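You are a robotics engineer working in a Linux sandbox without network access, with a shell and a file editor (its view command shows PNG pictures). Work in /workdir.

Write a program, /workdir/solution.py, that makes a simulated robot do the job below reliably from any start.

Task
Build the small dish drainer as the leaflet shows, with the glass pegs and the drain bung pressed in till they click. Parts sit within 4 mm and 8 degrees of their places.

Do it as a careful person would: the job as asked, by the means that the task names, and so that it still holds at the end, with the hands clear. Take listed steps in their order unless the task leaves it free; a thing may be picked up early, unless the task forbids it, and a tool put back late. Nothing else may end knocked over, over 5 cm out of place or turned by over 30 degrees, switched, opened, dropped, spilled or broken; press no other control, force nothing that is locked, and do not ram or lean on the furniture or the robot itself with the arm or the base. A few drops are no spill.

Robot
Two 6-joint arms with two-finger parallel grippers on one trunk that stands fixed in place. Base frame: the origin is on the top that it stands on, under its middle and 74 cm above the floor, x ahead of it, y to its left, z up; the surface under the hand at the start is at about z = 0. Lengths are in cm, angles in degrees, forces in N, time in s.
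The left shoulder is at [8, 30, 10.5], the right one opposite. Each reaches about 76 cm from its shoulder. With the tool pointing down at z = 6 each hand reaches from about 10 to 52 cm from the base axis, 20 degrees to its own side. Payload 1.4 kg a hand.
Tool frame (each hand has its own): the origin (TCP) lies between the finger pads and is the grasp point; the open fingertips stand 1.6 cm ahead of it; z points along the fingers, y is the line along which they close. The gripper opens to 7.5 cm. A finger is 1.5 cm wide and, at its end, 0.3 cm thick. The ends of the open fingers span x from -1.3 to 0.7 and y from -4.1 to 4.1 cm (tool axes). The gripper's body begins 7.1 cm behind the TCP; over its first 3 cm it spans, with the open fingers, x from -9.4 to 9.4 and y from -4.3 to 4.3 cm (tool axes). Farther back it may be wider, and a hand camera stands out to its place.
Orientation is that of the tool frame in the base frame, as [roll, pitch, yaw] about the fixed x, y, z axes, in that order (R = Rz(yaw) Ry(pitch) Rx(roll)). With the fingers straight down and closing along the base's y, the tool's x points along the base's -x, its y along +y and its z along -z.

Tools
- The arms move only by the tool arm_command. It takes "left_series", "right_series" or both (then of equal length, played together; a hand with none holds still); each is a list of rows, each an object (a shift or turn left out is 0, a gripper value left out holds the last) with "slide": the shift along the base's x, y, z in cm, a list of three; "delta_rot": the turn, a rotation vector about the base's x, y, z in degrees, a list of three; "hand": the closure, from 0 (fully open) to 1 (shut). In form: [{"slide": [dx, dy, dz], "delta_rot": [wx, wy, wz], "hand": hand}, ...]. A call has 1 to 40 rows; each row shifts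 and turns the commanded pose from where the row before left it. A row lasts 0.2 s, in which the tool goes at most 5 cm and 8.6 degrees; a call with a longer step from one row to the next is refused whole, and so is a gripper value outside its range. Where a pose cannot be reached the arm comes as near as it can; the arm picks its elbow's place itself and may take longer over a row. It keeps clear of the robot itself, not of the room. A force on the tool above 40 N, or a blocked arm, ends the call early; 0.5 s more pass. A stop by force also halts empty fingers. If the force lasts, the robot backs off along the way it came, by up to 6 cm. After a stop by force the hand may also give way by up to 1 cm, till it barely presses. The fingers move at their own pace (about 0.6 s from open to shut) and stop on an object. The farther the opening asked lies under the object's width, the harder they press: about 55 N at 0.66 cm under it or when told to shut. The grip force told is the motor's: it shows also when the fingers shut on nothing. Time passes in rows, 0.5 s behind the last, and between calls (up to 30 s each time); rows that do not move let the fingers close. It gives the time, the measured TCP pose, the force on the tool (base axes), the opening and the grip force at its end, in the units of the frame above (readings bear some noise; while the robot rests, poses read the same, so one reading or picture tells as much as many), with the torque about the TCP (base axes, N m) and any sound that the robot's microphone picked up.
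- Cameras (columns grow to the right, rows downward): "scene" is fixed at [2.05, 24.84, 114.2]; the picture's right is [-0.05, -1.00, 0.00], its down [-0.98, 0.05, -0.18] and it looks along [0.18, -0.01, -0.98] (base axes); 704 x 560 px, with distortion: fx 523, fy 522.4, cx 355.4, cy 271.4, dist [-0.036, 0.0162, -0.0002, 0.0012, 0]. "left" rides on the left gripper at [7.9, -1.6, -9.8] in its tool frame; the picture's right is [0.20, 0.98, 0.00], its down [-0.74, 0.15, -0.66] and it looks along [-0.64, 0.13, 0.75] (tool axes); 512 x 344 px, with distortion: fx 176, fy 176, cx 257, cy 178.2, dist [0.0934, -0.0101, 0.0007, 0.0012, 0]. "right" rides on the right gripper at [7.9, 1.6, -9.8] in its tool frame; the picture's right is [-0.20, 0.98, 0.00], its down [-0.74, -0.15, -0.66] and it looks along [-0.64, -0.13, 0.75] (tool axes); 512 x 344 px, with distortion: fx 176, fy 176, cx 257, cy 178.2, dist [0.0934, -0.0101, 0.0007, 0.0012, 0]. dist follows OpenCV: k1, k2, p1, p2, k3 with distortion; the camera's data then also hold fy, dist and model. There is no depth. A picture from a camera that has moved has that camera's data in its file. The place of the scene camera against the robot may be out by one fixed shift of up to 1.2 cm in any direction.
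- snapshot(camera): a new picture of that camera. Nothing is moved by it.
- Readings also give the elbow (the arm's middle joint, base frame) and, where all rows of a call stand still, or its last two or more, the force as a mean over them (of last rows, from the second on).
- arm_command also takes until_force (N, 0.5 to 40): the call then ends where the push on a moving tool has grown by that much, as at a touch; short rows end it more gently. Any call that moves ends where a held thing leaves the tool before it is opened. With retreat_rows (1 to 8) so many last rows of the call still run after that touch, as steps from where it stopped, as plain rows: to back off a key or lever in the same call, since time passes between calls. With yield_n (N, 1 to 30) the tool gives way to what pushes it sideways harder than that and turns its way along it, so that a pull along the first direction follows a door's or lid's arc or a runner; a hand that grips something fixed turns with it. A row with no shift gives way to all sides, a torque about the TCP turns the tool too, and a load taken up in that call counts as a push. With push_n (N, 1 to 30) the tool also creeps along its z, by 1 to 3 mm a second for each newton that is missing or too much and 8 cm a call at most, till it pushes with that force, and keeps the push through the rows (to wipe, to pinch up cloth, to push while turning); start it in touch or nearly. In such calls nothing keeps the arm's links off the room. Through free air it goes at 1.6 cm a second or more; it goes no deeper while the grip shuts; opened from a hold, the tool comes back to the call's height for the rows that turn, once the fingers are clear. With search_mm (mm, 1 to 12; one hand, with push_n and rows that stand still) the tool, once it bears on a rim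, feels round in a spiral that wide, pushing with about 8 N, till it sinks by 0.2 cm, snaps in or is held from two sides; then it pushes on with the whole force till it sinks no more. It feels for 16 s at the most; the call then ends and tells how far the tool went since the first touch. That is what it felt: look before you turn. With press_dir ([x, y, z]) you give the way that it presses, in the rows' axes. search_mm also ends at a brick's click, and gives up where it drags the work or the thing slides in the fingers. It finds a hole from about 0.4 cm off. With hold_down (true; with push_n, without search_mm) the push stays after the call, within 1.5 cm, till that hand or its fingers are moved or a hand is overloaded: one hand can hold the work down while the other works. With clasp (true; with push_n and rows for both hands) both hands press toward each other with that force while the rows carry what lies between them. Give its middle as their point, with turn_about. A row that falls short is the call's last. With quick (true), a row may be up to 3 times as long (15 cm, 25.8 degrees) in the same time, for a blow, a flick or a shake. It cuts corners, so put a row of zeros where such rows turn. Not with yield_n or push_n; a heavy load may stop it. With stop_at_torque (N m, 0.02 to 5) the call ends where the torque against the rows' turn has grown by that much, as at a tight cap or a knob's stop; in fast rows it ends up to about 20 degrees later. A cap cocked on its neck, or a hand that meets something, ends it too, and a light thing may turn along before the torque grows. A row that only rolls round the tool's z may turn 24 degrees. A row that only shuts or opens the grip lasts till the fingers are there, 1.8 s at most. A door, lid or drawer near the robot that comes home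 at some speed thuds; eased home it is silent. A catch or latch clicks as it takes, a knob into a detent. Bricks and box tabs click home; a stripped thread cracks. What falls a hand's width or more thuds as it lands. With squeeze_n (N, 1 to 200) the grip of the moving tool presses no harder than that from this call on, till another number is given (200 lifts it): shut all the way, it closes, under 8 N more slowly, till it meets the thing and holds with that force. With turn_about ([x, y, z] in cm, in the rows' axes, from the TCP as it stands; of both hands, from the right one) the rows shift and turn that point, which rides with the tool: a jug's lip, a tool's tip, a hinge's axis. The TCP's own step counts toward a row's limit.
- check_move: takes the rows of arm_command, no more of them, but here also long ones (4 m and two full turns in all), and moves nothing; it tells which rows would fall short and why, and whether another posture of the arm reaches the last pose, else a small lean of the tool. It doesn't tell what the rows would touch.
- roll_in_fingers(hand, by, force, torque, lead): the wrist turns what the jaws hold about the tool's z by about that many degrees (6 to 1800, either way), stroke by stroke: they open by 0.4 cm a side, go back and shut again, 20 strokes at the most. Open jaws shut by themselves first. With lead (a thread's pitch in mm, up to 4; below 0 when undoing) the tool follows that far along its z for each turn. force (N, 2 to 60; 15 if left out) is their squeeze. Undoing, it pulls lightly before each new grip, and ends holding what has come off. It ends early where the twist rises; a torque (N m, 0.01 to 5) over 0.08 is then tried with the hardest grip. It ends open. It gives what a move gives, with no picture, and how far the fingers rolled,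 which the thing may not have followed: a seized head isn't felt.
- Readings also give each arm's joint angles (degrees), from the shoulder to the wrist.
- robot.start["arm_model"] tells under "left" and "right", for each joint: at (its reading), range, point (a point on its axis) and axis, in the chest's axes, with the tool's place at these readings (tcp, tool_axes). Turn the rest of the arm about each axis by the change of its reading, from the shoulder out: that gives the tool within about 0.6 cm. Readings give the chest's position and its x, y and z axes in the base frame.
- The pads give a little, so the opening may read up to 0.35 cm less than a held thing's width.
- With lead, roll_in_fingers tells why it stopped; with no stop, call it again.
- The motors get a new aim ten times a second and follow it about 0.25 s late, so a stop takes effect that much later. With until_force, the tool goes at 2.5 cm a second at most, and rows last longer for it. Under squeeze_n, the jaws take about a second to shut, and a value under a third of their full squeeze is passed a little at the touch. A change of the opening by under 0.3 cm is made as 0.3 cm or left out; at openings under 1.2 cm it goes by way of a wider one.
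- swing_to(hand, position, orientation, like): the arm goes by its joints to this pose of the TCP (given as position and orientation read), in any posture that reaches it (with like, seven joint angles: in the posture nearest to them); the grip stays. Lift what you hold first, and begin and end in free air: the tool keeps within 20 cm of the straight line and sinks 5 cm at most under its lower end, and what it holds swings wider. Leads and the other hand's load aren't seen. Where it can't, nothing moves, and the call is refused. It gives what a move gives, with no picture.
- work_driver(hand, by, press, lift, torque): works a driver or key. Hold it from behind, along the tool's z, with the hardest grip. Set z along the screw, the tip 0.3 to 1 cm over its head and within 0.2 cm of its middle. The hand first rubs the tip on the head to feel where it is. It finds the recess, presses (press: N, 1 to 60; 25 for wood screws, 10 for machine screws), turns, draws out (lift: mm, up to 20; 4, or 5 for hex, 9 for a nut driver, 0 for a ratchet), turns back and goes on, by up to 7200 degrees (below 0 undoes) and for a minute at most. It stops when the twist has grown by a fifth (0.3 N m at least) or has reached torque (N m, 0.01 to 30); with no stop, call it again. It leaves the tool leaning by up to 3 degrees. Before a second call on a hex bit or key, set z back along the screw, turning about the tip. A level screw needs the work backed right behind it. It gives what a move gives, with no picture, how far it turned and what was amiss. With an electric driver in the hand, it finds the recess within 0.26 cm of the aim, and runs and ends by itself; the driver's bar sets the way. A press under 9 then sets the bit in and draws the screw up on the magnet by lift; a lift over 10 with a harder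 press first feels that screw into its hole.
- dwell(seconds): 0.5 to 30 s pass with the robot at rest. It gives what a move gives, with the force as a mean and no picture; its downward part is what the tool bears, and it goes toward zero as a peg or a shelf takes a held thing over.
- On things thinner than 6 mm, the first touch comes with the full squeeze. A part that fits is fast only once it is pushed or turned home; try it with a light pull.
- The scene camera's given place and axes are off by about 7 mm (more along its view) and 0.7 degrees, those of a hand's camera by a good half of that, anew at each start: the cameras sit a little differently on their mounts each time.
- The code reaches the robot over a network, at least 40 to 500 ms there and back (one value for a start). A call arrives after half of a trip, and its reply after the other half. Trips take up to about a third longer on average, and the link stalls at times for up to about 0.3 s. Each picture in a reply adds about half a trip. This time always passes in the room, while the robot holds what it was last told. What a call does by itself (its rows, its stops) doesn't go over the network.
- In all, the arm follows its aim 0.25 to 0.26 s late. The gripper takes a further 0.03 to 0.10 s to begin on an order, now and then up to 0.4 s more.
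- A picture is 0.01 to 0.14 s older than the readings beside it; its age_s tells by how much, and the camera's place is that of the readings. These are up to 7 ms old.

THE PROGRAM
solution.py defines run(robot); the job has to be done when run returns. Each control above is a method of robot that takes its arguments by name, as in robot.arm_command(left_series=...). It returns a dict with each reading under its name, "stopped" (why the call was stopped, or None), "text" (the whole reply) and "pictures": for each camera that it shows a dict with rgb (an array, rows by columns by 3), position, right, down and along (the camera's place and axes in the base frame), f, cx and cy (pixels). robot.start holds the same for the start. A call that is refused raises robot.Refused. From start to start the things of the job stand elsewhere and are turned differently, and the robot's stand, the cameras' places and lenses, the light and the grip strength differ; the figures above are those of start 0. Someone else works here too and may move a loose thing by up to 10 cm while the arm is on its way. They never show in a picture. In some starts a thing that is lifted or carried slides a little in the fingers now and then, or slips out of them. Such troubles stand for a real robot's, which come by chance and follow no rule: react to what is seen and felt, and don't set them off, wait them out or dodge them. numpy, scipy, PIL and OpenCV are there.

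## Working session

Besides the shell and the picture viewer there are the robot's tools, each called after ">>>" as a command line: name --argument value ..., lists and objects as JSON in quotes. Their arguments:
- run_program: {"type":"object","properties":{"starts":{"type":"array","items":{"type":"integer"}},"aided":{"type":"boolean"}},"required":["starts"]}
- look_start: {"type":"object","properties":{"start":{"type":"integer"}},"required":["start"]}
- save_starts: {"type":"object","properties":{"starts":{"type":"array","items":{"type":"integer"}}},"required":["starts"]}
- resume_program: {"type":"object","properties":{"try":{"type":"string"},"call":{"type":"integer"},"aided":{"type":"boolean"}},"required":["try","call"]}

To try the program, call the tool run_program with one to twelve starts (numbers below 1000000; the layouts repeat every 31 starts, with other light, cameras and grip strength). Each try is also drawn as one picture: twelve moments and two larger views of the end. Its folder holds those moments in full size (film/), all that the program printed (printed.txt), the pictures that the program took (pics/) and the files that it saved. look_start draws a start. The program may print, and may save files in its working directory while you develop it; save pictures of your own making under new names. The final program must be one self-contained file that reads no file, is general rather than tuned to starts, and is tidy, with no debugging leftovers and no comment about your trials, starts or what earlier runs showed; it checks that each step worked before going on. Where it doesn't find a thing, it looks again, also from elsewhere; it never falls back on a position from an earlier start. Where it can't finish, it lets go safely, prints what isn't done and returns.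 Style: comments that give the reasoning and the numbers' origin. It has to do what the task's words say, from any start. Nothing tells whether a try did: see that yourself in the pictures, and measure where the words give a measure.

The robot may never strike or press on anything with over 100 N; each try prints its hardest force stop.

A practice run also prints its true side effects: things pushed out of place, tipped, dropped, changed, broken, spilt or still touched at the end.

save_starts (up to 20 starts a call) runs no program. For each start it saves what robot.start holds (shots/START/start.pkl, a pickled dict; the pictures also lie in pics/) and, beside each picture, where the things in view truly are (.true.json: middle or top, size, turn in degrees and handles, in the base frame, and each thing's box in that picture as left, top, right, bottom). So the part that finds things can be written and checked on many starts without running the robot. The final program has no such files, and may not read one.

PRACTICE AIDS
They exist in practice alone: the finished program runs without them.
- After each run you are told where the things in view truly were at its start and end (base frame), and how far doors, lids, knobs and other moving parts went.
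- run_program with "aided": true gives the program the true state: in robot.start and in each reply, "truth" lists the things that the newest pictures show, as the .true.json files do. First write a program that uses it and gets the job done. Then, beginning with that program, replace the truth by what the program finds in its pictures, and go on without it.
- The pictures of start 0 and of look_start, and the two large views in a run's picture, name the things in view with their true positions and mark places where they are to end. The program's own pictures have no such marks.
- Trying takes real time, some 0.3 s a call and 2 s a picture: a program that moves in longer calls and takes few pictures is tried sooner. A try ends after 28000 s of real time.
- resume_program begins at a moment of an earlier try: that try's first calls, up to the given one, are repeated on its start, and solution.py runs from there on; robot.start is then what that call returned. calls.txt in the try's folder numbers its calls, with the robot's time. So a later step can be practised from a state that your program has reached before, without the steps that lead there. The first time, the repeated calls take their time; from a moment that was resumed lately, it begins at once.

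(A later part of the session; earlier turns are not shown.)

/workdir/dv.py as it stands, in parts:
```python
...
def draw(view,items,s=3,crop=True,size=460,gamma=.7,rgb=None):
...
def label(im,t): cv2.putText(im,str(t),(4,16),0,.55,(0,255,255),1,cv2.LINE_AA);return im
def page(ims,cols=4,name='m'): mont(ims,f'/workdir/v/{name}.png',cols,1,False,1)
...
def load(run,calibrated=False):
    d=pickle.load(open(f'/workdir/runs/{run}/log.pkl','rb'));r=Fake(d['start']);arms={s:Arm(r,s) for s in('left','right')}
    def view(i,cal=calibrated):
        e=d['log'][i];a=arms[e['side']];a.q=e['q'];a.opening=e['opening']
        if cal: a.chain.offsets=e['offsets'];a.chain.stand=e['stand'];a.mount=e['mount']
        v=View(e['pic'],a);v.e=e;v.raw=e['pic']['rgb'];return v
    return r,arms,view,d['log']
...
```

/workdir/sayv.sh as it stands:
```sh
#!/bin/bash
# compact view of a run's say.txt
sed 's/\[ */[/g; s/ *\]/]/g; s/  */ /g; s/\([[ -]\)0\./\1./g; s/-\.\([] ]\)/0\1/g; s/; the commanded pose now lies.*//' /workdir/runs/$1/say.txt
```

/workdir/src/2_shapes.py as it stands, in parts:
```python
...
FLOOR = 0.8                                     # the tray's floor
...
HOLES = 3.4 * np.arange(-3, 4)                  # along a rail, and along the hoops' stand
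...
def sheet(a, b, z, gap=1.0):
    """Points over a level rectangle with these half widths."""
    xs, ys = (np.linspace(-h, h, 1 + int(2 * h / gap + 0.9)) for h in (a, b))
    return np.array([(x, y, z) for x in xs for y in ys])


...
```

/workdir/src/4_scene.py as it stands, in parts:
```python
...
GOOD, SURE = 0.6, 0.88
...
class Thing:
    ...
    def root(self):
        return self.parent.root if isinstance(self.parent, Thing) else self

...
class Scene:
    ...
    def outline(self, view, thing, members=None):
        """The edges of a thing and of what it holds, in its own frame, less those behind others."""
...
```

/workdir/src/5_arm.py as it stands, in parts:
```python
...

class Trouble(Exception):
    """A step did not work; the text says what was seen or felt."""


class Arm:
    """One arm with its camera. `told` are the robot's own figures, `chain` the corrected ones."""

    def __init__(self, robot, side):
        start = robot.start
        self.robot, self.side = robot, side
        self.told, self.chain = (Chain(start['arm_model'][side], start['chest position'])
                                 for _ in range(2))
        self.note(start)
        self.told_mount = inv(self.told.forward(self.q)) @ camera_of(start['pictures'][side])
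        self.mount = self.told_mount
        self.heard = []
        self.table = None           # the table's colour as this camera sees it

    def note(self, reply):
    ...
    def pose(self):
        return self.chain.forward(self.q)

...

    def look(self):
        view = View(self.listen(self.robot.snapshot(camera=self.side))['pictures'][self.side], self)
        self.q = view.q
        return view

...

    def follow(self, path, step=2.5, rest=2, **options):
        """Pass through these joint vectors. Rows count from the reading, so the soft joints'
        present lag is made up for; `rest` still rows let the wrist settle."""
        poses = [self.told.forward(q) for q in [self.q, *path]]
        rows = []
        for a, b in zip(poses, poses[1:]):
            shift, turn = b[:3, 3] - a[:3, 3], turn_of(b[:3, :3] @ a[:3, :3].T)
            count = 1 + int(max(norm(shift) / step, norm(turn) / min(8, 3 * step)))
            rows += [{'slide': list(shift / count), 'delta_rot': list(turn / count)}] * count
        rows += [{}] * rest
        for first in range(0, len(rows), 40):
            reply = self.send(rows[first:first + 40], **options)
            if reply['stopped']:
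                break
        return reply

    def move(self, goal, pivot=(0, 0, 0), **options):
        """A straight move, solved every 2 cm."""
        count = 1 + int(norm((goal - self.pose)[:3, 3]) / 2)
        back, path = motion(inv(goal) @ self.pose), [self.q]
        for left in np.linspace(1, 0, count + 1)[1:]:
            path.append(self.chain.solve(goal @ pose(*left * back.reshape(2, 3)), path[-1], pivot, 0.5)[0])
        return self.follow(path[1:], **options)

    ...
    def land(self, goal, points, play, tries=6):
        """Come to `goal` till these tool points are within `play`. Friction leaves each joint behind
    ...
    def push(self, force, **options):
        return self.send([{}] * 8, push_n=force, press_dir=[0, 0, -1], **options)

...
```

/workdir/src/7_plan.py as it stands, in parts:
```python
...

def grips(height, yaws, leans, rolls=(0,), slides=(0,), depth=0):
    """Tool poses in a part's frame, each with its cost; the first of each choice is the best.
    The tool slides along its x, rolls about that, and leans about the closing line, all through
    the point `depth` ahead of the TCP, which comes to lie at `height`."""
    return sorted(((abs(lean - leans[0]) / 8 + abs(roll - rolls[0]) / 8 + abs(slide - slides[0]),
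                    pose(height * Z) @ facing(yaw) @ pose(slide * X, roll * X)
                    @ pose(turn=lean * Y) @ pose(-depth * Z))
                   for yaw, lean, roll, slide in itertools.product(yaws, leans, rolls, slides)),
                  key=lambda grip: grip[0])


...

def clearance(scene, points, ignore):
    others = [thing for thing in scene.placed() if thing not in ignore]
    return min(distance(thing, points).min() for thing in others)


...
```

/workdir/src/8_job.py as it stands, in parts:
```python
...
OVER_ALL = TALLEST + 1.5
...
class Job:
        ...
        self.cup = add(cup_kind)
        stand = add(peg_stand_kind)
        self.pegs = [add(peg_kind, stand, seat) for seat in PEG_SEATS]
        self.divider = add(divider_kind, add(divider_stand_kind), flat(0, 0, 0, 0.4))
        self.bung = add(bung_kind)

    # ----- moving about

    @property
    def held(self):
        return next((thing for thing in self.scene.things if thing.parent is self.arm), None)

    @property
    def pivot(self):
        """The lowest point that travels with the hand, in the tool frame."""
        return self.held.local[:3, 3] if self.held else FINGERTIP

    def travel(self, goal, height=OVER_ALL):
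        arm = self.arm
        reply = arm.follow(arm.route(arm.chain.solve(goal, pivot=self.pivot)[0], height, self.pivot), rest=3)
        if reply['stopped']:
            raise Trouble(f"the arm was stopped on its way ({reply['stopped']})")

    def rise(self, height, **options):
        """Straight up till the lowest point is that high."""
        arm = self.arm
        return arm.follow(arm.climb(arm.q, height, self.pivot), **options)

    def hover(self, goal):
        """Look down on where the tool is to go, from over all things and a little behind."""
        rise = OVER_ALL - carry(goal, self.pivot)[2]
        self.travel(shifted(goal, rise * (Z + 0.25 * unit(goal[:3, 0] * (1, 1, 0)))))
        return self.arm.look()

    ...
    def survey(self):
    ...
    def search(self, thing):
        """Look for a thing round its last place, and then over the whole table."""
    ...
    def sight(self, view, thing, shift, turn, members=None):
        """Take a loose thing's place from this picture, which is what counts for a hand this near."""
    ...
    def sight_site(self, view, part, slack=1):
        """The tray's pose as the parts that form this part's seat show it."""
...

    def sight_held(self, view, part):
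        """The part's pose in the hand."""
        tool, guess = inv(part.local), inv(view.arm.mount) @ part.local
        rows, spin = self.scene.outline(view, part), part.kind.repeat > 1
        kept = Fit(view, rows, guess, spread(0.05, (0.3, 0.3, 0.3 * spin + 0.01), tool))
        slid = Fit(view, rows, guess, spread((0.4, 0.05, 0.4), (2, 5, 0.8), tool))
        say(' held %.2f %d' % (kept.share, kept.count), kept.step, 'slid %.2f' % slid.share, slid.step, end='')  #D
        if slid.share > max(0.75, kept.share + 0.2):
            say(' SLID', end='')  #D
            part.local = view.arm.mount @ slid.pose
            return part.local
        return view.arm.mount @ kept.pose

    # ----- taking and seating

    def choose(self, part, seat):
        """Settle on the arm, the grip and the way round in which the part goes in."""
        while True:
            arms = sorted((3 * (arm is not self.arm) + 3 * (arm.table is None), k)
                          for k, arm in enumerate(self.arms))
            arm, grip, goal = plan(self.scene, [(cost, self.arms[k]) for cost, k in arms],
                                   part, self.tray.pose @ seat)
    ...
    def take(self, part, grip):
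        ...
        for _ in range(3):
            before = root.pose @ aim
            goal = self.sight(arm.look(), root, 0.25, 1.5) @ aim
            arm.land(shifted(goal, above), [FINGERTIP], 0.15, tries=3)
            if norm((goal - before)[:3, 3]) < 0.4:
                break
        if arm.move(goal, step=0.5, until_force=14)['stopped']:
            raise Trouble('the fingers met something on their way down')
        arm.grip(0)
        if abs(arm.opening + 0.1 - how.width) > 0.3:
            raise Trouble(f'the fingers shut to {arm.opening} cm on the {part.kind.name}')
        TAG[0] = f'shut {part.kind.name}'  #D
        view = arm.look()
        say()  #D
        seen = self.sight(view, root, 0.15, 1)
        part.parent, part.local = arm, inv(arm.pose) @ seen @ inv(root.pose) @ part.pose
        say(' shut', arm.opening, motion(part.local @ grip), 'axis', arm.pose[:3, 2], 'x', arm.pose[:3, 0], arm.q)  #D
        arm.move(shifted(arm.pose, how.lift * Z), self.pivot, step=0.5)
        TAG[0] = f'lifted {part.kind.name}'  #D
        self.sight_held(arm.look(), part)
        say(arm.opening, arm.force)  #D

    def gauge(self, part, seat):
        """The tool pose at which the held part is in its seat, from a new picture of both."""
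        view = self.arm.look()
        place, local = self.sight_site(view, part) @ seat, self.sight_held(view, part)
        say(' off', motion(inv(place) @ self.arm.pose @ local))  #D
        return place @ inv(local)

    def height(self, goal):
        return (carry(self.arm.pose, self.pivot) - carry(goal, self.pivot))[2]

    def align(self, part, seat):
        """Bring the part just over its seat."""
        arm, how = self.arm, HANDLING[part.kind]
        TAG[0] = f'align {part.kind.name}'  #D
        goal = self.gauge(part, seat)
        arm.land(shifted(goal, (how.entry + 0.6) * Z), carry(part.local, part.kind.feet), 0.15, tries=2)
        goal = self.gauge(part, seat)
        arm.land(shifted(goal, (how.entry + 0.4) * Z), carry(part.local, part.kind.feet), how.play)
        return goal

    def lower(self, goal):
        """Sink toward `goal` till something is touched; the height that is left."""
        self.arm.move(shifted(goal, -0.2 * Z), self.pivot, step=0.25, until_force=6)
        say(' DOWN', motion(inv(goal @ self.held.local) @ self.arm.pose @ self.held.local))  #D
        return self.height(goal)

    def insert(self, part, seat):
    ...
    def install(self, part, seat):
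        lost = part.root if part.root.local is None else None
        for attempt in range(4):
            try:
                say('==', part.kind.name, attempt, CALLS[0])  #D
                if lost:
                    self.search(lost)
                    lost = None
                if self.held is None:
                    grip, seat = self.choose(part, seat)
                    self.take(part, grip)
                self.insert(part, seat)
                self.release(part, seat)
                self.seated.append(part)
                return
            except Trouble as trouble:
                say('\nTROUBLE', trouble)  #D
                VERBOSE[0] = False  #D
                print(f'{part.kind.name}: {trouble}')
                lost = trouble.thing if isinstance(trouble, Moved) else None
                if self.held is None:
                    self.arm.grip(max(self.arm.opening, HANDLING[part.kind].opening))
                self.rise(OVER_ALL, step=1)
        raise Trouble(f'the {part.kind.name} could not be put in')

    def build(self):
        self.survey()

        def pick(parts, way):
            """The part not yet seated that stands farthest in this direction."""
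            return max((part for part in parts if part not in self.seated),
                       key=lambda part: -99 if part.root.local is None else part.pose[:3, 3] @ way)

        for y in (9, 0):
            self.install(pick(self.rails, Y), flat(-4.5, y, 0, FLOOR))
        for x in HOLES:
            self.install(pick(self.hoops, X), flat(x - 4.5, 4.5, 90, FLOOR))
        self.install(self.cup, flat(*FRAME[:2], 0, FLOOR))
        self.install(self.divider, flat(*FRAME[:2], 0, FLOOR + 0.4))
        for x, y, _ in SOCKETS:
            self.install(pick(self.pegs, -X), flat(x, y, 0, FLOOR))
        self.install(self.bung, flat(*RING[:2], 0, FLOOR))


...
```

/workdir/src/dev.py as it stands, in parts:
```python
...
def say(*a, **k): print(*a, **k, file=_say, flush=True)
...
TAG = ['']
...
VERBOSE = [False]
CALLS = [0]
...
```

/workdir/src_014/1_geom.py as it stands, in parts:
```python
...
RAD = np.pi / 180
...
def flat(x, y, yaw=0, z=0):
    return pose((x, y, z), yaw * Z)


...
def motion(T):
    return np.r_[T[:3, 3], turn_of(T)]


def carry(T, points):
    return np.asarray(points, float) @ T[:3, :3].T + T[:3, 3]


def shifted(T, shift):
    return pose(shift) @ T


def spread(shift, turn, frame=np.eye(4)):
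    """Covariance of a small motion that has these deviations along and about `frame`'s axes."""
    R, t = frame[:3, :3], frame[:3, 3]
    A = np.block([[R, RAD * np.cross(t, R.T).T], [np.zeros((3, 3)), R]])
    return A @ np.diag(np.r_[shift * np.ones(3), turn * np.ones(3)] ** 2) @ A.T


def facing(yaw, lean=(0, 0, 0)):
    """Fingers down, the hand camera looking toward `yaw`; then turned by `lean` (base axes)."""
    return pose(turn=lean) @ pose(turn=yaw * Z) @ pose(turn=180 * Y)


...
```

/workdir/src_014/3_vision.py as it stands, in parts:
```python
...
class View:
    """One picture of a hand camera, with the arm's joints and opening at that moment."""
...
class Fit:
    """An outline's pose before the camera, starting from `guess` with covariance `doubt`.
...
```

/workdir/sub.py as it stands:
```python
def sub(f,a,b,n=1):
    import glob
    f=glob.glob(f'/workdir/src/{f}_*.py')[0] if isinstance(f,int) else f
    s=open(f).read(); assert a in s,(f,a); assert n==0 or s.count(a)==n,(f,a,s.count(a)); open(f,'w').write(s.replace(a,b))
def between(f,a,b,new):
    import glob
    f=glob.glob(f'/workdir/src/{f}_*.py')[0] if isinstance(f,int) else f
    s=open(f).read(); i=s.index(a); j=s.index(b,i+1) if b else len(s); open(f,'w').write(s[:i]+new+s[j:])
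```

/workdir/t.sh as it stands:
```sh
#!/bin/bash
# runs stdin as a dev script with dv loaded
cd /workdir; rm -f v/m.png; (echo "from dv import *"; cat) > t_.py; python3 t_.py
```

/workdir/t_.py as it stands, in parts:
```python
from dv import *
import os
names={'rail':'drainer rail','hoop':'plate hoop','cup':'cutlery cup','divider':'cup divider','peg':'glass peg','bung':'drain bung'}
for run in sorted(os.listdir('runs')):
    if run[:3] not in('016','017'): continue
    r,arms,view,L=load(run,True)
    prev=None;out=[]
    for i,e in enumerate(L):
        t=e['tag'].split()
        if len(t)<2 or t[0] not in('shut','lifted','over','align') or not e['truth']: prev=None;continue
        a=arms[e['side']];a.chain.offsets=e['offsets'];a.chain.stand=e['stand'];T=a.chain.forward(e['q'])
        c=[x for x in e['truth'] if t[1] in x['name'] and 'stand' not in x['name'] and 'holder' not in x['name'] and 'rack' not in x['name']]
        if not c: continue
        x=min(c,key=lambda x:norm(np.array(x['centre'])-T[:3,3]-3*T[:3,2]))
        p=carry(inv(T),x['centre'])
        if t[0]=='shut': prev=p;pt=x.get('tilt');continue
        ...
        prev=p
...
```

```bash
cd /workdir && cp -r src src_016 && python3 - <<'E'
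from sub import *
# ---- arm: drops, refusals
between(5,'class Trouble','class Arm','''class Trouble(Exception):
    """A step did not work; the text says what was seen or felt."""


class Dropped(Trouble):
    """The fingers have shut on nothing."""


''')
sub(5,"""        self.heard = []
        self.table""","""        self.clicked = False
        self.load = None            # the part between the pads, and the opening it was taken at
        self.width = 0
        self.table""")
between(5,'    def look(self)','    def follow','''    def call(self, control, **arguments):
        try:
            reply = getattr(self.robot, control)(**arguments)
        except self.robot.Refused as refusal:
            raise Trouble(f'the robot refused a move ({refusal})') from None
        self.clicked |= 'snap' in str(reply.get('heard'))
        return reply

    def look(self):
        view = View(self.call('snapshot', camera=self.side)['pictures'][self.side], self)
        self.q = view.q
        return view

    def send(self, rows, **options):
        reply = self.note(self.call('arm_command', **{self.side + '_series': rows}, **options))
        if self.load and self.opening < self.width / 2:
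            raise Dropped('it slipped out of the fingers')
        return reply

''')
# ---- plan
between(7,'def grips','def clearance','''def grips(height, yaws, leans, slides=(0,), pad=(0, 0, 0)):
    """Tool poses in a part's frame, each with its cost. The tool's point `pad` comes to lie at
    `height`, slid toward the camera's side, and the tool leans about it. A push on a leaning tool
    drives the part sideways, so the cost grows with the square of the lean."""
    return sorted((((lean / 14) ** 2 + (lean > 0) / 5 + abs(slide - slides[0]),
                    pose(height * Z) @ facing(yaw) @ pose(slide * X, lean * Y) @ pose(-np.array(pad)))
                   for yaw, lean, slide in itertools.product(yaws, leans, slides)),
                  key=lambda grip: grip[0])


class Handling:
    """`width` between the pads, `opening` on the way in and out, and the `lift` that frees the part
    from where it stands. Over its seat it meets the rim at height `entry` and is guided from
    `inside` down; it has to arrive within `play`, and `press` (N) sends it home. A `stiff` part can
    be rubbed over the rim till it drops in."""

    def __init__(self, grips, width, opening, lift, entry, inside, play, press, stiff=False, clicks=False):
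        self.grips, self.width, self.opening, self.lift = grips, width, opening, lift
        self.entry, self.inside, self.play, self.press = entry, inside, play, press
        self.stiff, self.clicks = stiff, clicks


ROUND = range(0, 360, 20)
LEANS = (0, -6, -12, -18, -25, -32, -40, -50, 10, 20)     # below 0 is outward, which eases the wrist
HANDLING = {
    rail_kind: Handling(grips(0.45, (0, 180), (0, 10, -10, 20, -20), (0, 2, -2, 4, -4), 1.6 * Z),
                        2.2, 3.4, 2.5, 1.5, 0.9, 0.12, 8, stiff=True),
    # A hoop held by its bar would roll; its bent shoulder lies flat between the pads.
    hoop_kind: Handling(grips(8.66, (0, 180), LEANS, [4.06], (-0.55, 0, -0.55)),
                        0.5, 2.2, 3.2, 1.8, 1.1, 0.1, 10),
    cup_kind: Handling(grips(6.2, (90, 270), LEANS, (0, 1.5, -1.5)),
                       5.6, 7.3, 2.0, 1.2, 0.6, 0.1, 10, stiff=True),
    divider_kind: Handling(grips(8.7, (0, 180), LEANS, pad=0.5 * Z),
                           0.4, 2.6, 2.4, 8.1, 6.9, 0.1, 10),
    peg_kind: Handling(grips(9.0, ROUND, LEANS, pad=0.4 * Z),
                       1.4, 3.2, 1.8, 1.3, 0.85, 0.12, 28, clicks=True),
    bung_kind: Handling(grips(1.45, ROUND, (0, -10, 10, -20), pad=1.6 * Z),
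                        1.4, 3.4, 2.0, 0.8, 0.55, 0.12, 28, clicks=True)}
TALLEST = 12.5              # of the things that share the table


class Aim:
    """Where a seat may lie beside its pictured place; each miss makes its spot less likely."""
    SPOTS = sheet(0.6, 0.6, 0, 0.04)

    def __init__(self):
        self.odds = (1 + (norm(self.SPOTS, axis=1) / 0.15) ** 2) ** -2

    def missed(self, offset):
        self.odds *= 1 - 0.6 * np.exp(-(norm((self.SPOTS - offset)[:, :2], axis=1) / 0.13) ** 2)

    @property
    def best(self):
        return self.SPOTS[self.odds.argmax()]


''')
between(8,'    @property\n    def held','    @property\n    def pivot','')
s=open('src/8_job.py').read().replace('self.held is None','not self.arm.load').replace('self.held.local[:3, 3] if self.held else','self.arm.load.local[:3, 3] if self.arm.load else');open('src/8_job.py','w').write(s)
between(8,'    def sight_held','    # ----- taking','''    def sight_held(self, view, part):
        """The part's pose in the hand. It is as it was taken unless the picture clearly says
        otherwise, since one picture tells little about depth."""
        tool, rows, eye = inv(part.local), self.scene.outline(view, part), inv(view.arm.mount)
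        firm = spread(0.05, (0.3, 0.3, 0.3 * (part.kind.repeat > 1) + 0.01), tool)
        fits = [Fit(view, rows, eye @ hold, firm) for hold in self.holds]
        # A slide goes along the pads, mostly downward.
        fits.append(Fit(view, rows, eye @ part.local, spread((0.25, 0.03, 0.6), (0.3, 5, 0.3), tool)))
        best = np.argmax([fit.share for fit in fits] - np.r_[0, [0.03] * (len(fits) - 2), 0.18])
        say(' held', *['%.2f' % f.share for f in fits], fits[0].count, fits[0].step, fits[-1].step, end='')  #D
        if fits[best].share < GOOD:
            return part.local
        if best == len(self.holds):
            say(' SLID', end='')  #D
            self.holds[1:] = [view.arm.mount @ fits[best].pose]
            best = -1
        part.local = self.holds[best]
        return view.arm.mount @ fits[best].pose

''')
between(8,"        arm.grip(0)\n","    def build",'''        arm.grip(0)
        if abs(arm.opening + 0.1 - how.width) > 0.3:
            raise Trouble(f'the fingers shut to {arm.opening} cm on the {part.kind.name}')
        TAG[0] = f'shut {part.kind.name}'  #D
        view = arm.look()
        say()  #D
        seen = self.sight(view, root, 0.15, 1)
        part.parent, part.local = arm, inv(arm.pose) @ seen @ inv(root.pose) @ part.pose
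        arm.load, arm.width, self.holds = part, arm.opening, [part.local]
        say(' shut', arm.opening, motion(part.local @ grip), 'axis', arm.pose[:3, 2], 'x', arm.pose[:3, 0], arm.q)  #D

    def lift(self, part):
        arm = self.arm
        arm.move(shifted(arm.pose, HANDLING[part.kind].lift * Z), self.pivot, step=0.5)
        TAG[0] = f'lifted {part.kind.name}'  #D
        self.sight_held(arm.look(), part)
        say(arm.opening, arm.force)  #D

    @property
    def feet(self):
        part = self.arm.load
        return carry(part.local, part.kind.feet)

    def gauge(self, part, seat):
        """The tool pose at which the held part is in its seat, from a new picture of both."""
        view = self.arm.look()
        place, local = self.sight_site(view, part) @ seat, self.sight_held(view, part)
        say(' off', motion(inv(place) @ self.arm.pose @ local))  #D
        return place @ inv(local)

    def offset(self, goal):
        """How far the held part is from its seat: sideways at its middle, upward at its highest foot."""
        away = carry(self.arm.pose, self.feet) - carry(goal, self.feet)
        return np.r_[away[:, :2].mean(0), away[:, 2].max()]

    def sink(self, by, step, force):
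        self.arm.move(shifted(self.arm.pose, -by * Z), self.pivot, step=step, until_force=force)

    def insert(self, part, seat):
        """Get the part into the mouth of its seat. The arm lands with about as much scatter as
        the seats have play, so it dips gently, and after a miss tries the next likeliest spot."""
        arm, how, aim = self.arm, HANDLING[part.kind], Aim()
        TAG[0] = f'over {part.kind.name}'  #D
        view = self.hover(self.tray.pose @ seat @ inv(part.local))
        self.sight_site(view, part, 3)
        self.sight_held(view, part)
        say()  #D
        self.travel(shifted(self.tray.pose @ seat, (how.entry + 2) * Z) @ inv(part.local))
        TAG[0] = f'align {part.kind.name}'  #D
        arm.land(shifted(self.gauge(part, seat), (how.entry + 0.7) * Z), self.feet, 0.2, tries=2)
        for attempt in range(18):
            if attempt % 3 == 0:
                goal = self.gauge(part, seat)
            arm.land(shifted(goal, (how.entry + 0.4) * Z + aim.best), self.feet, how.play, tries=3)
            arm.clicked = False
            self.sink(self.offset(goal)[2] - how.inside + 0.4, 0.125, 4)
            say(' PECK', aim.best[:2], motion(inv(goal @ part.local) @ arm.pose @ part.local), arm.force, arm.opening)  #D
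            if self.offset(goal)[2] > how.inside:
                aim.missed(self.offset(goal))
                if how.stiff and attempt % 2:
                    arm.push(8, search_mm=4)
                    say(' RUB', motion(inv(goal @ part.local) @ arm.pose @ part.local))  #D
            if self.offset(goal)[2] <= how.inside:
                return goal
            arm.move(shifted(arm.pose, (how.entry + 1 - self.offset(goal)[2]) * Z), self.pivot, step=0.5)
        raise Trouble('it did not go into its seat')

    def press(self, part, goal):
        """Push a part home that has entered its seat, and take the load off again."""
        arm, how = self.arm, HANDLING[part.kind]

        def home():
            return arm.clicked if how.clicks else self.offset(goal)[2] < 0.25

        VERBOSE[0] = True  #D
        if self.offset(goal)[2] > 0:
            arm.move(shifted(goal, -0.2 * Z), self.pivot, step=0.25, until_force=5)
        say(' DOWN', motion(inv(goal @ part.local) @ arm.pose @ part.local))  #D
        for force in (how.press, how.press + 2):
            if not home():
                arm.push(force)
                arm.push(1)
        VERBOSE[0] = False  #D
        return home()

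    def release(self, part, seat):
        arm = self.arm
        part.parent, part.local, arm.load = self.tray, seat, None
        arm.grip(HANDLING[part.kind].opening)
        self.rise(seat[2, 3] + part.kind.top + 1.5, step=1)

    def inspect(self, part):
        """Look at a seated part from aside, where a part that stands proud shows it."""
        T = self.arm.pose
        TAG[0] = f'placed {part.kind.name}'  #D
        self.travel(shifted(T, 3 * Z + 6 * T[:3, 1] * np.sign(T[:3, 1] @ self.tray.pose[:3, 0])))
        view = self.arm.look()
        tray = self.sight(view, self.tray, 0.3, 1, self.groundwork)
        fit = Fit(view, self.scene.outline(view, part), inv(view.camera) @ tray @ part.local,
                  spread((0.1, 0.1, 0.4), 0.7))
        say(' placed %.2f %d' % (fit.share, fit.count), fit.step)  #D

    def install(self, part, seat):
        lost = part.root if part.root.local is None else None
        for attempt in range(4):
            try:
                say('==', part.kind.name, attempt, CALLS[0])  #D
                if lost:
                    self.search(lost)
                    lost = None
                if not self.arm.load:
                    grip, seat = self.choose(part, seat)
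                    entered = part.parent is self.tray
                    self.take(part, grip)
                    if entered:
                        goal = self.gauge(part, seat)
                    else:
                        self.lift(part)
                        goal = self.insert(part, seat)
                else:
                    goal = self.insert(part, seat)
                upright = self.arm.pose[2, 2] < -np.cos(22 * RAD)
                home = (upright or not HANDLING[part.kind].clicks) and self.press(part, goal)
                self.release(part, seat if home else shifted(seat, self.offset(goal)[2] * Z))
                self.inspect(part)
                if home:
                    self.seated.append(part)
                    return
                say('NOTE not home')  #D
            except Dropped:
                raise
            except Trouble as trouble:
                say('\\nTROUBLE', trouble)  #D
                VERBOSE[0] = False  #D
                print(f'{part.kind.name}: {trouble}')
                lost = trouble.thing if isinstance(trouble, Moved) else None
                if not self.arm.load:
                    self.arm.grip(max(self.arm.opening, HANDLING[part.kind].opening))
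                self.rise(OVER_ALL, step=1)
        raise Trouble(f'the {part.kind.name} could not be put in')

''')
E
cat > ex7.py <<'E'

class Ex(Job):
    def build(self):
        self.survey()
        def pick(parts, way):
            return max((part for part in parts if part not in self.seated),
                       key=lambda part: -99 if part.root.local is None else part.pose[:3, 3] @ way)
        for y in (9, 0):
            self.install(pick(self.rails, Y), flat(-4.5, y, 0, FLOOR))
        for x in HOLES[:4]:
            self.install(pick(self.hoops, X), flat(x - 4.5, 4.5, 90, FLOOR))
Job = Ex
E
./build.sh src/dev.py ex7.py; cat tplan.py | head -50
```

```text
1506 solution.py
from tdet import *
for s in eval(sys.argv[1]):
    S,V,T,W,tray=setup(s);K=kit(S);a=V[0].arm;o=[];t0=time.time()
    for t in K:S.find(V,t,tray[:3,3],50)
    B=S.things[0];P=lambda k:[t for t in S.things if t.kind is k]
    seq=list(zip(K[:2],[flat(-4.5,y,0,FLOOR) for y in(9,0)]))+list(zip(sorted(P(hoop_kind),key=lambda t:t.pose[0,3]),[flat(-4.5-x,4.5,90,.8) for x in HOLES]))+[(K[3],flat(15,4.5,0,FLOOR)),(P(divider_kind)[0],flat(15,4.5,0,1.05))]+list(zip(P(peg_kind),[flat(x,y,0,.8) for x,y,z in SOCKETS]))+[(K[-1],flat(15,-7.5,0,.7))]
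    for p,seat in seq:
        if p.root.local is None: continue
        try:
            arm,g,goal=plan(S,[(0,a)],p,tray@seat);A=p.pose@g;G=goal@g
            o.append('%s %d/%d>%d t%d'%(p.kind.name[:3],a.chain.solve(A)[0][5],yaw_of(A@pose(turn=180*Y)),yaw_of(G@pose(turn=180*Y)),np.degrees(np.arccos(-A[2,2].clip(-1,1)))))
        except Trouble as e:o.append(p.kind.name+' FAIL');goal=tray@seat
        p.parent=B;p.local=inv(tray)@goal
    print(s,', '.join(o),'%.0fs'%(time.time()-t0))
```

>>> run_program --starts '[0,2,7,26]' --aided true

```text
start 0: the program ran to its end; ended at 446 s after 213 calls; force stops 0; side effects: none; picture: runs/019_start0/film.png
truly, at the start (base frame, cm): drainer base middle [27.6, 30.6, 1.2], turned -89.0 degrees; drainer rail middle [44.0, 48.0, 0.9], turned -90.0 degrees; drainer rail middle [44.0, 17.0, 0.9], turned -90.0 degrees; plate hoop middle [18.6, 64.1, 5.1], turned 10.0 degrees; plate hoop middle [21.9, 64.6, 5.1], turned 10.0 degrees; plate hoop middle [25.3, 65.2, 5.1], turned 10.0 degrees; plate hoop middle [28.6, 65.8, 5.1], turned 10.0 degrees; plate hoop middle [32.0, 66.4, 5.1], turned 10.0 degrees; plate hoop middle [35.3, 67.0, 5.1], turned 10.0 degrees; plate hoop middle [38.7, 67.6, 5.1], turned 10.0 degrees; cutlery cup middle [23.1, 4.7, 4.3], turned -87.0 degrees; cup divider middle [24.5, -6.0, 5.7], turned -69.0 degrees; glass peg middle [33.7, 6.1, 5.6], turned -96.0 degrees; glass peg middle [39.3, 5.5, 5.6], turned -96.0 degrees; glass peg middle [33.2, 0.5, 5.6], turned -96.0 degrees; glass peg middle [38.8, 0.0, 5.6], turned -96.0 degrees
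truly, at the end (base frame, cm): drainer base middle [27.6, 30.6, 1.2], turned -89.0 degrees; drainer rail middle [36.5, 35.1, 1.7], turned -89.0 degrees; drainer rail middle [27.5, 35.0, 1.7], turned 91.0 degrees; plate hoop middle [18.6, 64.1, 5.1], turned 10.0 degrees; plate hoop middle [21.9, 64.7, 5.1], turned 10.0 degrees; plate hoop middle [25.3, 65.2, 5.1], turned 10.0 degrees; plate hoop middle [31.9, 35.1, 5.5], turned -90.0 degrees; plate hoop middle [31.9, 38.4, 5.5], turned -90.0 degrees; plate hoop middle [31.9, 41.8, 5.5], turned -89.0 degrees; plate hoop middle [31.9, 45.2, 5.5], turned -90.0 degrees; cutlery cup middle [23.1, 4.7, 4.3], turned -87.0 degrees; cup divider middle [24.5, -6.0, 5.7], turned -69.0 degrees; glass peg middle [33.7, 6.1, 5.6], turned -96.0 degrees; glass peg middle [39.3, 5.5, 5.6], turned -96.0 degrees; glass peg middle [33.2, 0.5, 5.6], turned -96.0 degrees; glass peg middle [38.8, 0.0, 5.6], turned -96.0 degrees

start 2: the program ran to its end; ended at 387 s after 196 calls; force stops 0; side effects: none; picture: runs/019_start2/film.png
truly, at the start (base frame, cm): drainer base middle [25.9, 31.5, 1.2], turned -91.0 degrees; drainer rail middle [41.9, 51.9, 0.9], turned -90.0 degrees; drainer rail middle [41.7, 19.3, 0.9], turned -91.0 degrees; plate hoop middle [8.6, 62.4, 5.1], turned 3.0 degrees; plate hoop middle [12.0, 62.5, 5.1], turned 3.0 degrees; plate hoop middle [15.4, 62.7, 5.1], turned 3.0 degrees; plate hoop middle [18.8, 62.8, 5.1], turned 3.0 degrees; plate hoop middle [22.2, 63.0, 5.1], turned 3.0 degrees; plate hoop middle [25.6, 63.1, 5.1], turned 3.0 degrees; plate hoop middle [29.0, 63.3, 5.1], turned 3.0 degrees; cutlery cup middle [18.0, 5.0, 4.3], turned -91.0 degrees; cup divider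 middle [27.0, -7.7, 5.7], turned -74.0 degrees; glass peg middle [31.1, 5.7, 5.6], turned -92.0 degrees; glass peg middle [36.7, 5.5, 5.6], turned -92.0 degrees; glass peg middle [30.9, 0.1, 5.6], turned -92.0 degrees; glass peg middle [36.5, -0.1, 5.6], turned -92.0 degrees
truly, at the end (base frame, cm): drainer base middle [25.9, 31.5, 1.2], turned -91.0 degrees; drainer rail middle [34.9, 35.8, 1.7], turned -91.0 degrees; drainer rail middle [25.9, 36.0, 1.7], turned 89.0 degrees; plate hoop middle [8.6, 62.4, 5.1], turned 3.0 degrees; plate hoop middle [12.0, 62.5, 5.1], turned 3.0 degrees; plate hoop middle [15.4, 62.7, 5.1], turned 3.0 degrees; plate hoop middle [30.4, 35.9, 5.5], turned -91.0 degrees; plate hoop middle [30.4, 39.1, 5.5], turned -91.0 degrees; plate hoop middle [30.4, 42.5, 5.5], turned -91.0 degrees; plate hoop middle [30.5, 46.1, 5.5], turned -91.0 degrees; cutlery cup middle [18.0, 5.0, 4.3], turned -91.0 degrees; cup divider middle [27.0, -7.7, 5.7], turned -74.0 degrees; glass peg middle [31.1, 5.7, 5.6], turned -92.0 degrees; glass peg middle [36.7, 5.5, 5.6], turned -92.0 degrees; glass peg middle [30.9, 0.1, 5.6], turned -92.0 degrees; glass peg middle [36.5, -0.1, 5.6], turned -92.0 degrees

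start 7: the program ran to its end; ended at 399 s after 193 calls; force stops 0; side effects: none; picture: runs/019_start7/film.png
truly, at the start (base frame, cm): drainer base middle [25.3, 31.8, 1.2], turned -91.0 degrees; drainer rail middle [43.7, 49.7, 0.9], turned -89.0 degrees; drainer rail middle [44.0, 17.0, 0.9], turned -90.0 degrees; plate hoop middle [11.2, 62.4, 5.1], turned -1.0 degrees; plate hoop middle [14.6, 62.4, 5.1], turned -1.0 degrees; plate hoop middle [18.0, 62.3, 5.1], turned -1.0 degrees; plate hoop middle [21.4, 62.3, 5.1], turned -1.0 degrees; plate hoop middle [24.8, 62.2, 5.1], turned -1.0 degrees; plate hoop middle [28.2, 62.1, 5.1], turned -1.0 degrees; plate hoop middle [31.6, 62.1, 5.1], turned -1.0 degrees; cutlery cup middle [21.1, 4.9, 4.3], turned -99.0 degrees; cup divider middle [31.0, -6.7, 5.7], turned -98.0 degrees; glass peg middle [33.8, 7.7, 5.6], turned -106.0 degrees; glass peg middle [39.2, 6.1, 5.6], turned -106.0 degrees; glass peg middle [32.3, 2.3, 5.6], turned -106.0 degrees; glass peg middle [37.6, 0.8, 5.6], turned -106.0 degrees
truly, at the end (base frame, cm): drainer base middle [25.3, 31.8, 1.2], turned -91.0 degrees; drainer rail middle [34.3, 36.2, 1.7], turned -91.0 degrees; drainer rail middle [25.3, 36.4, 1.7], turned 89.0 degrees; plate hoop middle [18.0, 62.3, 5.1], turned -1.0 degrees; plate hoop middle [29.8, 36.1, 5.5], turned -91.0 degrees; plate hoop middle [29.8, 39.7, 5.5], turned -91.0 degrees; plate hoop middle [29.9, 43.1, 5.5], turned -91.0 degrees; plate hoop middle [29.9, 46.5, 5.5], turned -91.0 degrees; cutlery cup middle [21.1, 4.9, 4.3], turned -99.0 degrees; cup divider middle [31.0, -6.7, 5.7], turned -98.0 degrees; glass peg middle [33.8, 7.7, 5.6], turned -106.0 degrees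; glass peg middle [39.2, 6.1, 5.6], turned -106.0 degrees; glass peg middle [32.3, 2.3, 5.6], turned -106.0 degrees; glass peg middle [37.6, 0.8, 5.6], turned -106.0 degrees; drain bung middle [9.7, 5.2, 1.3], turned -52.0 degrees; seal ring middle [18.0, -52.0, 1.0], turned -90.0 degrees

start 26: the program ran to its end; ended at 398 s after 195 calls; force stops 0; side effects: none; picture: runs/019_start26/film.png
truly, at the start (base frame, cm): drainer base middle [27.6, 11.5, 1.2], turned -92.0 degrees; drainer rail middle [43.6, 26.8, 0.9], turned -92.0 degrees; drainer rail middle [43.7, -2.7, 0.9], turned -93.0 degrees; plate hoop middle [12.0, 47.9, 5.1], turned -16.0 degrees; plate hoop middle [15.3, 46.9, 5.1], turned -16.0 degrees; plate hoop middle [18.5, 45.9, 5.1], turned -16.0 degrees; plate hoop middle [21.8, 45.0, 5.1], turned -16.0 degrees; plate hoop middle [25.0, 44.0, 5.1], turned -16.0 degrees; plate hoop middle [28.3, 43.1, 5.1], turned -16.0 degrees; plate hoop middle [31.6, 42.1, 5.1], turned -16.0 degrees; cutlery cup middle [18.4, -15.9, 4.3], turned -91.0 degrees; cup divider middle [23.5, -25.2, 5.7], turned -82.0 degrees; glass peg middle [31.0, -13.8, 5.6], turned -91.0 degrees; glass peg middle [36.6, -13.9, 5.6], turned -91.0 degrees; glass peg middle [30.9, -19.4, 5.6], turned -91.0 degrees; glass peg middle [36.5, -19.5, 5.6], turned -91.0 degrees
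truly, at the end (base frame, cm): drainer base middle [27.6, 11.5, 1.2], turned -92.0 degrees; drainer rail middle [36.7, 15.6, 1.7], turned -92.0 degrees; drainer rail middle [27.7, 16.0, 1.7], turned -92.0 degrees; plate hoop middle [12.0, 47.9, 5.1], turned -16.0 degrees; plate hoop middle [15.3, 46.9, 5.1], turned -16.0 degrees; plate hoop middle [18.5, 46.0, 5.1], turned -16.0 degrees; plate hoop middle [32.2, 15.8, 5.5], turned -92.0 degrees; plate hoop middle [32.3, 19.1, 5.5], turned -92.0 degrees; plate hoop middle [32.4, 22.6, 5.5], turned -92.0 degrees; plate hoop middle [32.6, 26.0, 5.5], turned -92.0 degrees; cutlery cup middle [18.4, -15.9, 4.3], turned -91.0 degrees; cup divider middle [23.5, -25.2, 5.7], turned -82.0 degrees; glass peg middle [31.0, -13.8, 5.6], turned -91.0 degrees; glass peg middle [36.6, -13.9, 5.6], turned -91.0 degrees; glass peg middle [30.9, -19.4, 5.6], turned -91.0 degrees; glass peg middle [36.5, -19.5, 5.6], turned -91.0 degrees
```

```bash
cd /workdir && for s in 0 2 7 26; do echo "# $s"; ./sayv.sh 019_start$s | grep -E "==|PECK|placed|shut|RUB|DOWN|TROUBLE|SLID" | sed 's/.*PECK/  PECK/; s/.* placed/  placed/; s/.* shut/  shut/; s/ x \[[^]]*\]//' | cut -c1-170 | awk '/== hoop/{f=1} f'; done
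```

```text
# 0
== hoop 0 85
  shut .49 [.02 -.02 -.08 -.06 -.09 .33] axis [-.06 .31 -.95] [-42.94 50. 42.02 81.64 105.49 58.51]
  PECK [. .] [-.04 .01 1.57 .19 .01 .09] [1.6 .4 2.7] .49
  PECK [.04 .] [.02 .02 1.56 .09 .01 .15] [-.4 -1.9 1.] .49
  PECK [.08 -.04] [.19 -.05 1.52 .01 -.09 -.28] [-1.8 -1.3 -2.] .49
  PECK [. -.08] [.13 -.12 .8 -.05 -.31 -.19] [.8 .2 1.1] .49
 DOWN [.09 -.09 -.2 .05 -.4 -.16]
  placed .80 88 [-.01 -.03 .04 .26 -.34 .27]
== hoop 0 127
  shut .49 [-.07 -.03 -.3 -.12 .04 .35] axis [-.06 .32 -.95] [-45.14 38.98 61.62 72.15 105.11 56.12]
  PECK [. .] [.07 .02 .59 -.2 .09 .07] [.5 -.4 1.] .49
 DOWN [.07 -.07 -.17 -.18 -.2 -.04]
  placed .78 88 [-.01 .01 .06 .12 -.08 .32]
== hoop 0 153
  shut .49 [-.28 -.01 -.33 .06 -.12 -.15] axis [-.04 .21 -.98] [-49.43 35.23 67.53 73.05 99.42 52.14]
  PECK [. .] [0 .05 1.65 .09 -.13 -.06] [-1.7 -1.4 1.2] .49
  PECK [. -.04] [-.13 -.11 1.66 -.12 -.04 0] [1.1 -.5 .8] .49
  PECK [.04 -.04] [.08 -.15 .54 -.02 -.03 -.38] [.5 -.2 1.3] .49
 DOWN [.06 -.16 -.16 -.02 -.14 -.28]
  placed .81 85 [-.01 .03 -.09 .09 .37 -.25]
== hoop 0 188
  shut .49 [-.13 -.02 -.29 .37 .19 .26] axis [-.03 .12 -.99] [-53.94 32.85 71.23 75.22 94.96 48.31]
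  PECK [. .] [.05 -.01 .65 -.06 .18 -.06] [-.2 -.3 .1] .49
 DOWN [-.02 -.08 -.23 -.06 .17 -.16]
  placed .82 66 [-.02 0 .02 .17 -.05 -.11]
# 2
== hoop 0 82
  shut .49 [.02 .01 .1 .13 .16 -.27] axis [0 .01 -1.] [-55.91 28.69 76.63 72.13 91.77 40.24]
  PECK [. .] [-.14 -.15 1.66 -.33 .14 .35] [-.9 -.4 2.1] .49
  PECK [. .] [-.03 -.03 .69 -.14 .03 -.35] [1. 1.5 .7] .49
 DOWN [.08 -.02 -.08 .08 -.16 -.45]
  placed .84 57 [-.03 .03 .1 -.12 -.05 -.24]
== hoop 0 113
  shut .49 [.01 .02 .27 -.3 .51 -.23] axis [. .02 -1.] [-59.94 23.52 83.85 69.47 91.77 36.28]
  PECK [. .] [.01 .02 .56 .05 -.12 -.28] [.4 -.8 .] .49
 DOWN [.04 -.05 -.13 -.06 .18 -.39]
  placed .80 56 [-.01 -.04 -.57 .84 .25 .23]
== hoop 0 139
  shut .49 [.07 -.11 .29 -.22 .45 .03] axis [. .02 -1.] [-64.86 19.64 89.03 68.13 91.61 31.71]
  PECK [. .] [.06 -.16 .64 .01 .11 -.36] [.1 -.3 .4] .49
 DOWN [0 -.03 -.14 -.2 .1 .14]
  placed .82 57 [-.02 -.07 -.53 .83 .09 0]
== hoop 0 166
  shut .51 [-.15 -.06 .26 -.3 .29 .08] axis [. .02 -1.] [-69.56 16.02 93.76 66.95 91.52 27.03]
  PECK [. .] [.03 -.07 .74 .02 .02 -.4] [-.1 -.2 .7] .51
 DOWN [.02 -.04 -.18 -.08 .01 -.2]
  placed .79 53 [-.03 .02 -.05 -.1 -.16 -.15]
# 7
== hoop 0 75
  shut .51 [-.18 -.05 .09 -.27 .24 -.25] axis [. .01 -1.] [-50.48 29.28 76.54 72.98 92.08 37.16]
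  PECK [. .] [.02 .07 1.46 .07 -.12 -.18] [2. -.9 2.8] .51
  PECK [. -.04] [.01 -.28 1.6 -.32 .2 -.28] [-1.2 -1.3 -2.9] .51
  PECK [. -.04] [-.01 . .86 -.23 -.1 .13] [-.4 .1 .7] .51
 DOWN [.07 -.03 -.24 .08 -.01 -.18]
  placed .82 50 [-.02 -.01 -.17 .39 .14 .13]
== hoop 0 111
  shut .48 [-.1 .02 -.05 .08 -.13 -.01] axis [0 .01 -1.] [-54.6 25.07 82.98 71.02 92.18 33.46]
  PECK [. .] [.07 -.07 .68 -.12 -.06 .03] [.4 -.2 .6] .48
 DOWN [.03 -.01 -.15 -.02 -.07 .03]
  placed .86 49 [-.04 .05 -.02 -.06 -.03 -.08]
== hoop 0 137
  shut .51 [-.2 -.07 .03 -.17 .07 .04] axis [. .01 -1.] [-59.12 20.34 89.44 68.9 92.01 29.06]
  PECK [. .] [.02 0 .74 -.11 -.03 -.09] [.6 -.2 .2] .51
 DOWN [. 0 -.19 -.02 -.13 -.09]
  placed .86 51 [-.05 .05 -.04 -.07 -.06 -.06]
== hoop 0 165
  shut .51 [-.03 -.1 .23 -.08 .35 -.06] axis [. .02 -1.] [-63.72 16.92 93.53 67.95 92.33 24.17]
  PECK [. .] [.07 .06 .72 .28 -.02 .12] [-.3 . .] .51
 DOWN [-.03 .13 -.14 .09 .18 .22]
  placed .86 51 [-.01 -.05 -.33 .65 .18 .21]
# 26
== hoop 0 82
  shut .49 [.07 -.07 .02 -.67 .39 -.22] axis [.01 .01 -1.] [-25.86 3.03 111.25 65.31 89.72 49.99]
  PECK [. .] [.21 -.03 1.56 -.17 -.45 -.22] [-1.1 .4 -3.1] .49
  PECK [. .] [-.09 -.01 .67 .03 -.04 .38] [-.5 .4 .3] .49
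 DOWN [-.04 -.06 -.21 .14 -.24 .58]
  placed .86 74 [.01 .02 .03 -.25 -.1 .05]
== hoop 0 114
  shut .49 [.02 -.03 .08 -.15 .3 -.05] axis [. .01 -1.] [-30.51 -2.16 116.3 65.61 89.96 45.39]
  PECK [. .] [-.01 -.03 .66 -.02 .07 .11] [-.2 .2 .7] .49
 DOWN [-.03 0 -.18 -.02 .08 .11]
  placed .84 77 [.05 -.03 -.08 -.14 -.07 -.24]
== hoop 0 140
  shut .49 [.18 -.04 -.05 -.05 .56 .13] axis [. .01 -1.] [-36.66 -6.85 120.74 65.67 90.06 39.54]
  PECK [. .] [-.02 .06 .84 .12 .06 .03] [-.1 -.3 1.3] .49
 DOWN [-.06 -.01 -.19 .12 .07 .23]
  placed .83 75 [.01 0 -.06 -.3 -.24 .03]
== hoop 0 167
  shut .49 [-.1 -.08 .12 -.24 .29 -.11] axis [.01 .01 -1.] [-43.66 -11.76 124.39 66.92 89.72 32.31]
  PECK [. .] [.01 .05 .67 .18 -.17 -.04] [.3 1.3 1.5] .49
 DOWN [.06 .05 -.22 -.02 -.27 -.04]
  placed .83 76 [.03 . -.07 -.12 .05 -.34]
```

```bash
cd /workdir && ./sayv.sh 019_start2 | awk '/== hoop/{f=1} f' | cut -c1-250 | head -30; ./t.sh <<'E'
r,arms,view,L=load('019_start2',True)
ids=[i for i,e in enumerate(L) if e['tag'].endswith('hoop')]
print([(i,L[i]['tag']) for i in ids][:18])
a=[i for i in ids if L[i]['tag'].startswith(('lifted','over','align','placed'))]
o=[]
for i in a[:5]+a[-5:-4]+a[-2:]:
    v=view(i);o.append(label(draw(v,[],1,(262,110,230),460,.6,v.raw),f"{i} {v.e['tag']}"))
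page(o,4)
E
```

```text
== hoop 0 82
 v27 hoop stand .93 526 [-.14 .24 -.08 .54 . .15] v28 hoop stand .92 511 [.04 .22 -.08 .47 .08 -.12] L0.11 L0.06
 v29 hoop stand .90 360 [-.05 .3 -.01 .46 -.02 .13] shut .49 [.02 .01 .1 .13 .16 -.27] axis [0 .01 -1.] x [.06 -1. -.01] [-55.91 28.69 76.63 72.13 91.77 40.24]
 held .96 .89 25 [-.01 -.01 -.01 -.03 .04 0] [-.19 -.03 -.62 -.16 1.4 .]0.49 [-2.3 -3.3 -.7]
 v31 base .99 726 [.02 .03 -.06 .18 -.03 .1] site .99 544 [. -.01 .01 .02 -.01 -.01] held .96 .92 24 [-.03 .1 -.01 .28 .09 .] [-.26 .06 .32 .26 1.45 .01]
 v32 base .99 619 [-.05 .14 .02 .28 -.17 .2] site .99 491 [0 -.01 .01 .01 0 .02] held .81 .81 26 [-.01 -.08 -.01 -.09 .05 0] [.06 -.05 -.53 -.17 1.12 0] off [-.31 -.04 3.77 .41 .67 -1.08]
 L0.61 L0.15 v33 base .99 581 [-.04 .04 -.01 .07 -.08 -.11] site .99 472 [0 -.01 .01 .01 0 .01] held .76 .78 25 [-.01 0 0 .03 .04 0] [-.18 -.07 -.71 -.3 1.06 0] off [.05 .14 2.49 .15 -.1 -.04]
 L0.08 >103 t212 l p [24.74 46.56 10.66] z [. -.01 -1.] F [-.9 -.4 2.1] op .49 {'until_force': 4} stopped in row 8 (left hand): the force on the tool changed by as much as was asked 
 PECK [. .] [-.14 -.15 1.66 -.33 .14 .35] [-.9 -.4 2.1] .49
 L0.47 L0.20 L0.07 PECK [. .] [-.03 -.03 .69 -.14 .03 -.35] [1. 1.5 .7] .49
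 >109 t226 l p [24.92 46.7 8.9] z [.01 . -1.] F [.1 -.1 -.3] op .49 {'until_force': 5} 
 DOWN [.08 -.02 -.08 .08 -.16 -.45]
 v34 base .98 682 [.12 -.02 -.01 .06 0 .08] placed .84 57 [-.03 .03 .1 -.12 -.05 -.24]
== hoop 0 113
 v35 hoop stand .94 453 [-.04 .04 -.08 .34 .1 .14] v36 hoop stand .93 448 [.03 .22 -.09 .5 -.02 -.13] L0.33 L0.10
 v37 hoop stand .92 337 [-.03 .3 -.08 .52 .14 -.01] shut .49 [.01 .02 .27 -.3 .51 -.23] axis [. .02 -1.] x [.06 -1. -.02] [-59.94 23.52 83.85 69.47 91.77 36.28]
 held .96 .96 25 [-.02 -.05 -.01 -.12 .06 0] [.05 -.03 -.36 -.11 .22 0]0.49 [-1.2 -2.2 -2.3]
 v39 base 1.00 710 [.13 .16 -.04 .18 -.08 -.25] site 1.00 506 [. -.02 .02 .02 -.01 -.01] held .84 .89 25 [.01 -.08 . -.23 -.04 0] [.27 -.05 -.39 -.23 -1.55 .01]
 v40 base .98 623 [-.02 .1 .01 .29 -.2 .29] site .99 472 [0 -.01 .02 .01 . .02] held .88 .93 26 [-.01 -.15 -.01 -.35 .03 -.01] [.34 -.1 -.78 -.37 -.78 0] off [.08 -.01 4.01 . .22 -1.51]
 L0.50 L0.10 v41 base .99 601 [-.14 .04 -.05 .15 .03 .13] site .99 461 [0 -.01 .01 .01 0 .03] held .88 .86 26 [.01 -.13 0 -.27 -.01 -.01] [.34 -.09 -.71 -.29 -.47 -.01] off [.11 -.24 2.5 -.14 -.18 .22]
 L0.07 PECK [. .] [.01 .02 .56 .05 -.12 -.28] [.4 -.8 .] .49
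 >135 t274 l p [24.85 43.37 9.03] z [.01 0 -1.] F [-.9 -.5 3.2] op .49 {'until_force': 5} 
 DOWN [.04 -.05 -.13 -.06 .18 -.39]
 v42 base .99 673 [.06 . -.01 -.01 .02 -.03] placed .80 56 [-.01 -.04 -.57 .84 .25 .23]
== hoop 0 139
 v43 hoop stand .94 385 [-.08 .07 -.11 .4 .11 .17] v44 hoop stand .92 381 [.03 .27 -.01 .47 .02 -.06] L0.26 L0.04
 v45 hoop stand .93 302 [-.06 .31 -.09 .46 -.02 -.07] shut .49 [.07 -.11 .29 -.22 .45 .03] axis [. .02 -1.] x [.06 -1. -.02] [-64.86 19.64 89.03 68.13 91.61 31.71]
 held .93 .96 27 [-.05 .05 -.02 .05 .14 0] [-.42 .02 -.1 .06 2.13 -.01]0.49 [-1.4 -.1 -2.2]
 v47 base .98 709 [.14 .13 -.04 .17 -.11 -.25] site .98 494 [-.01 -.02 .03 .01 -.01 -.01] held .89 .93 27 [-.02 .05 -.01 .03 .05 .] [-.09 .01 .09 .02 -.19 .]
 v48 base .99 622 [0 .07 .01 .21 -.19 .18] site 1.00 449 [-.02 -.02 .02 . . .01] held .86 .86 28 [. -.01 0 -.05 -.01 0] [.07 0 -.14 -.01 -.14 .] off [-.07 -.29 3.4 .35 .43 -1.31]
[(27, 'hover hoop'), (28, 'near hoop'), (29, 'shut hoop'), (30, 'lifted hoop'), (31, 'over hoop'), (32, 'align hoop'), (33, 'align hoop'), (34, 'placed hoop'), (35, 'hover hoop'), (36, 'near hoop'), (37, 'shut hoop'), (38, 'lifted hoop'), (39, 'over hoop'), (40, 'align hoop'), (41, 'align hoop'), (42, 'placed hoop'), (43, 'hover hoop'), (44, 'near hoop')]
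```

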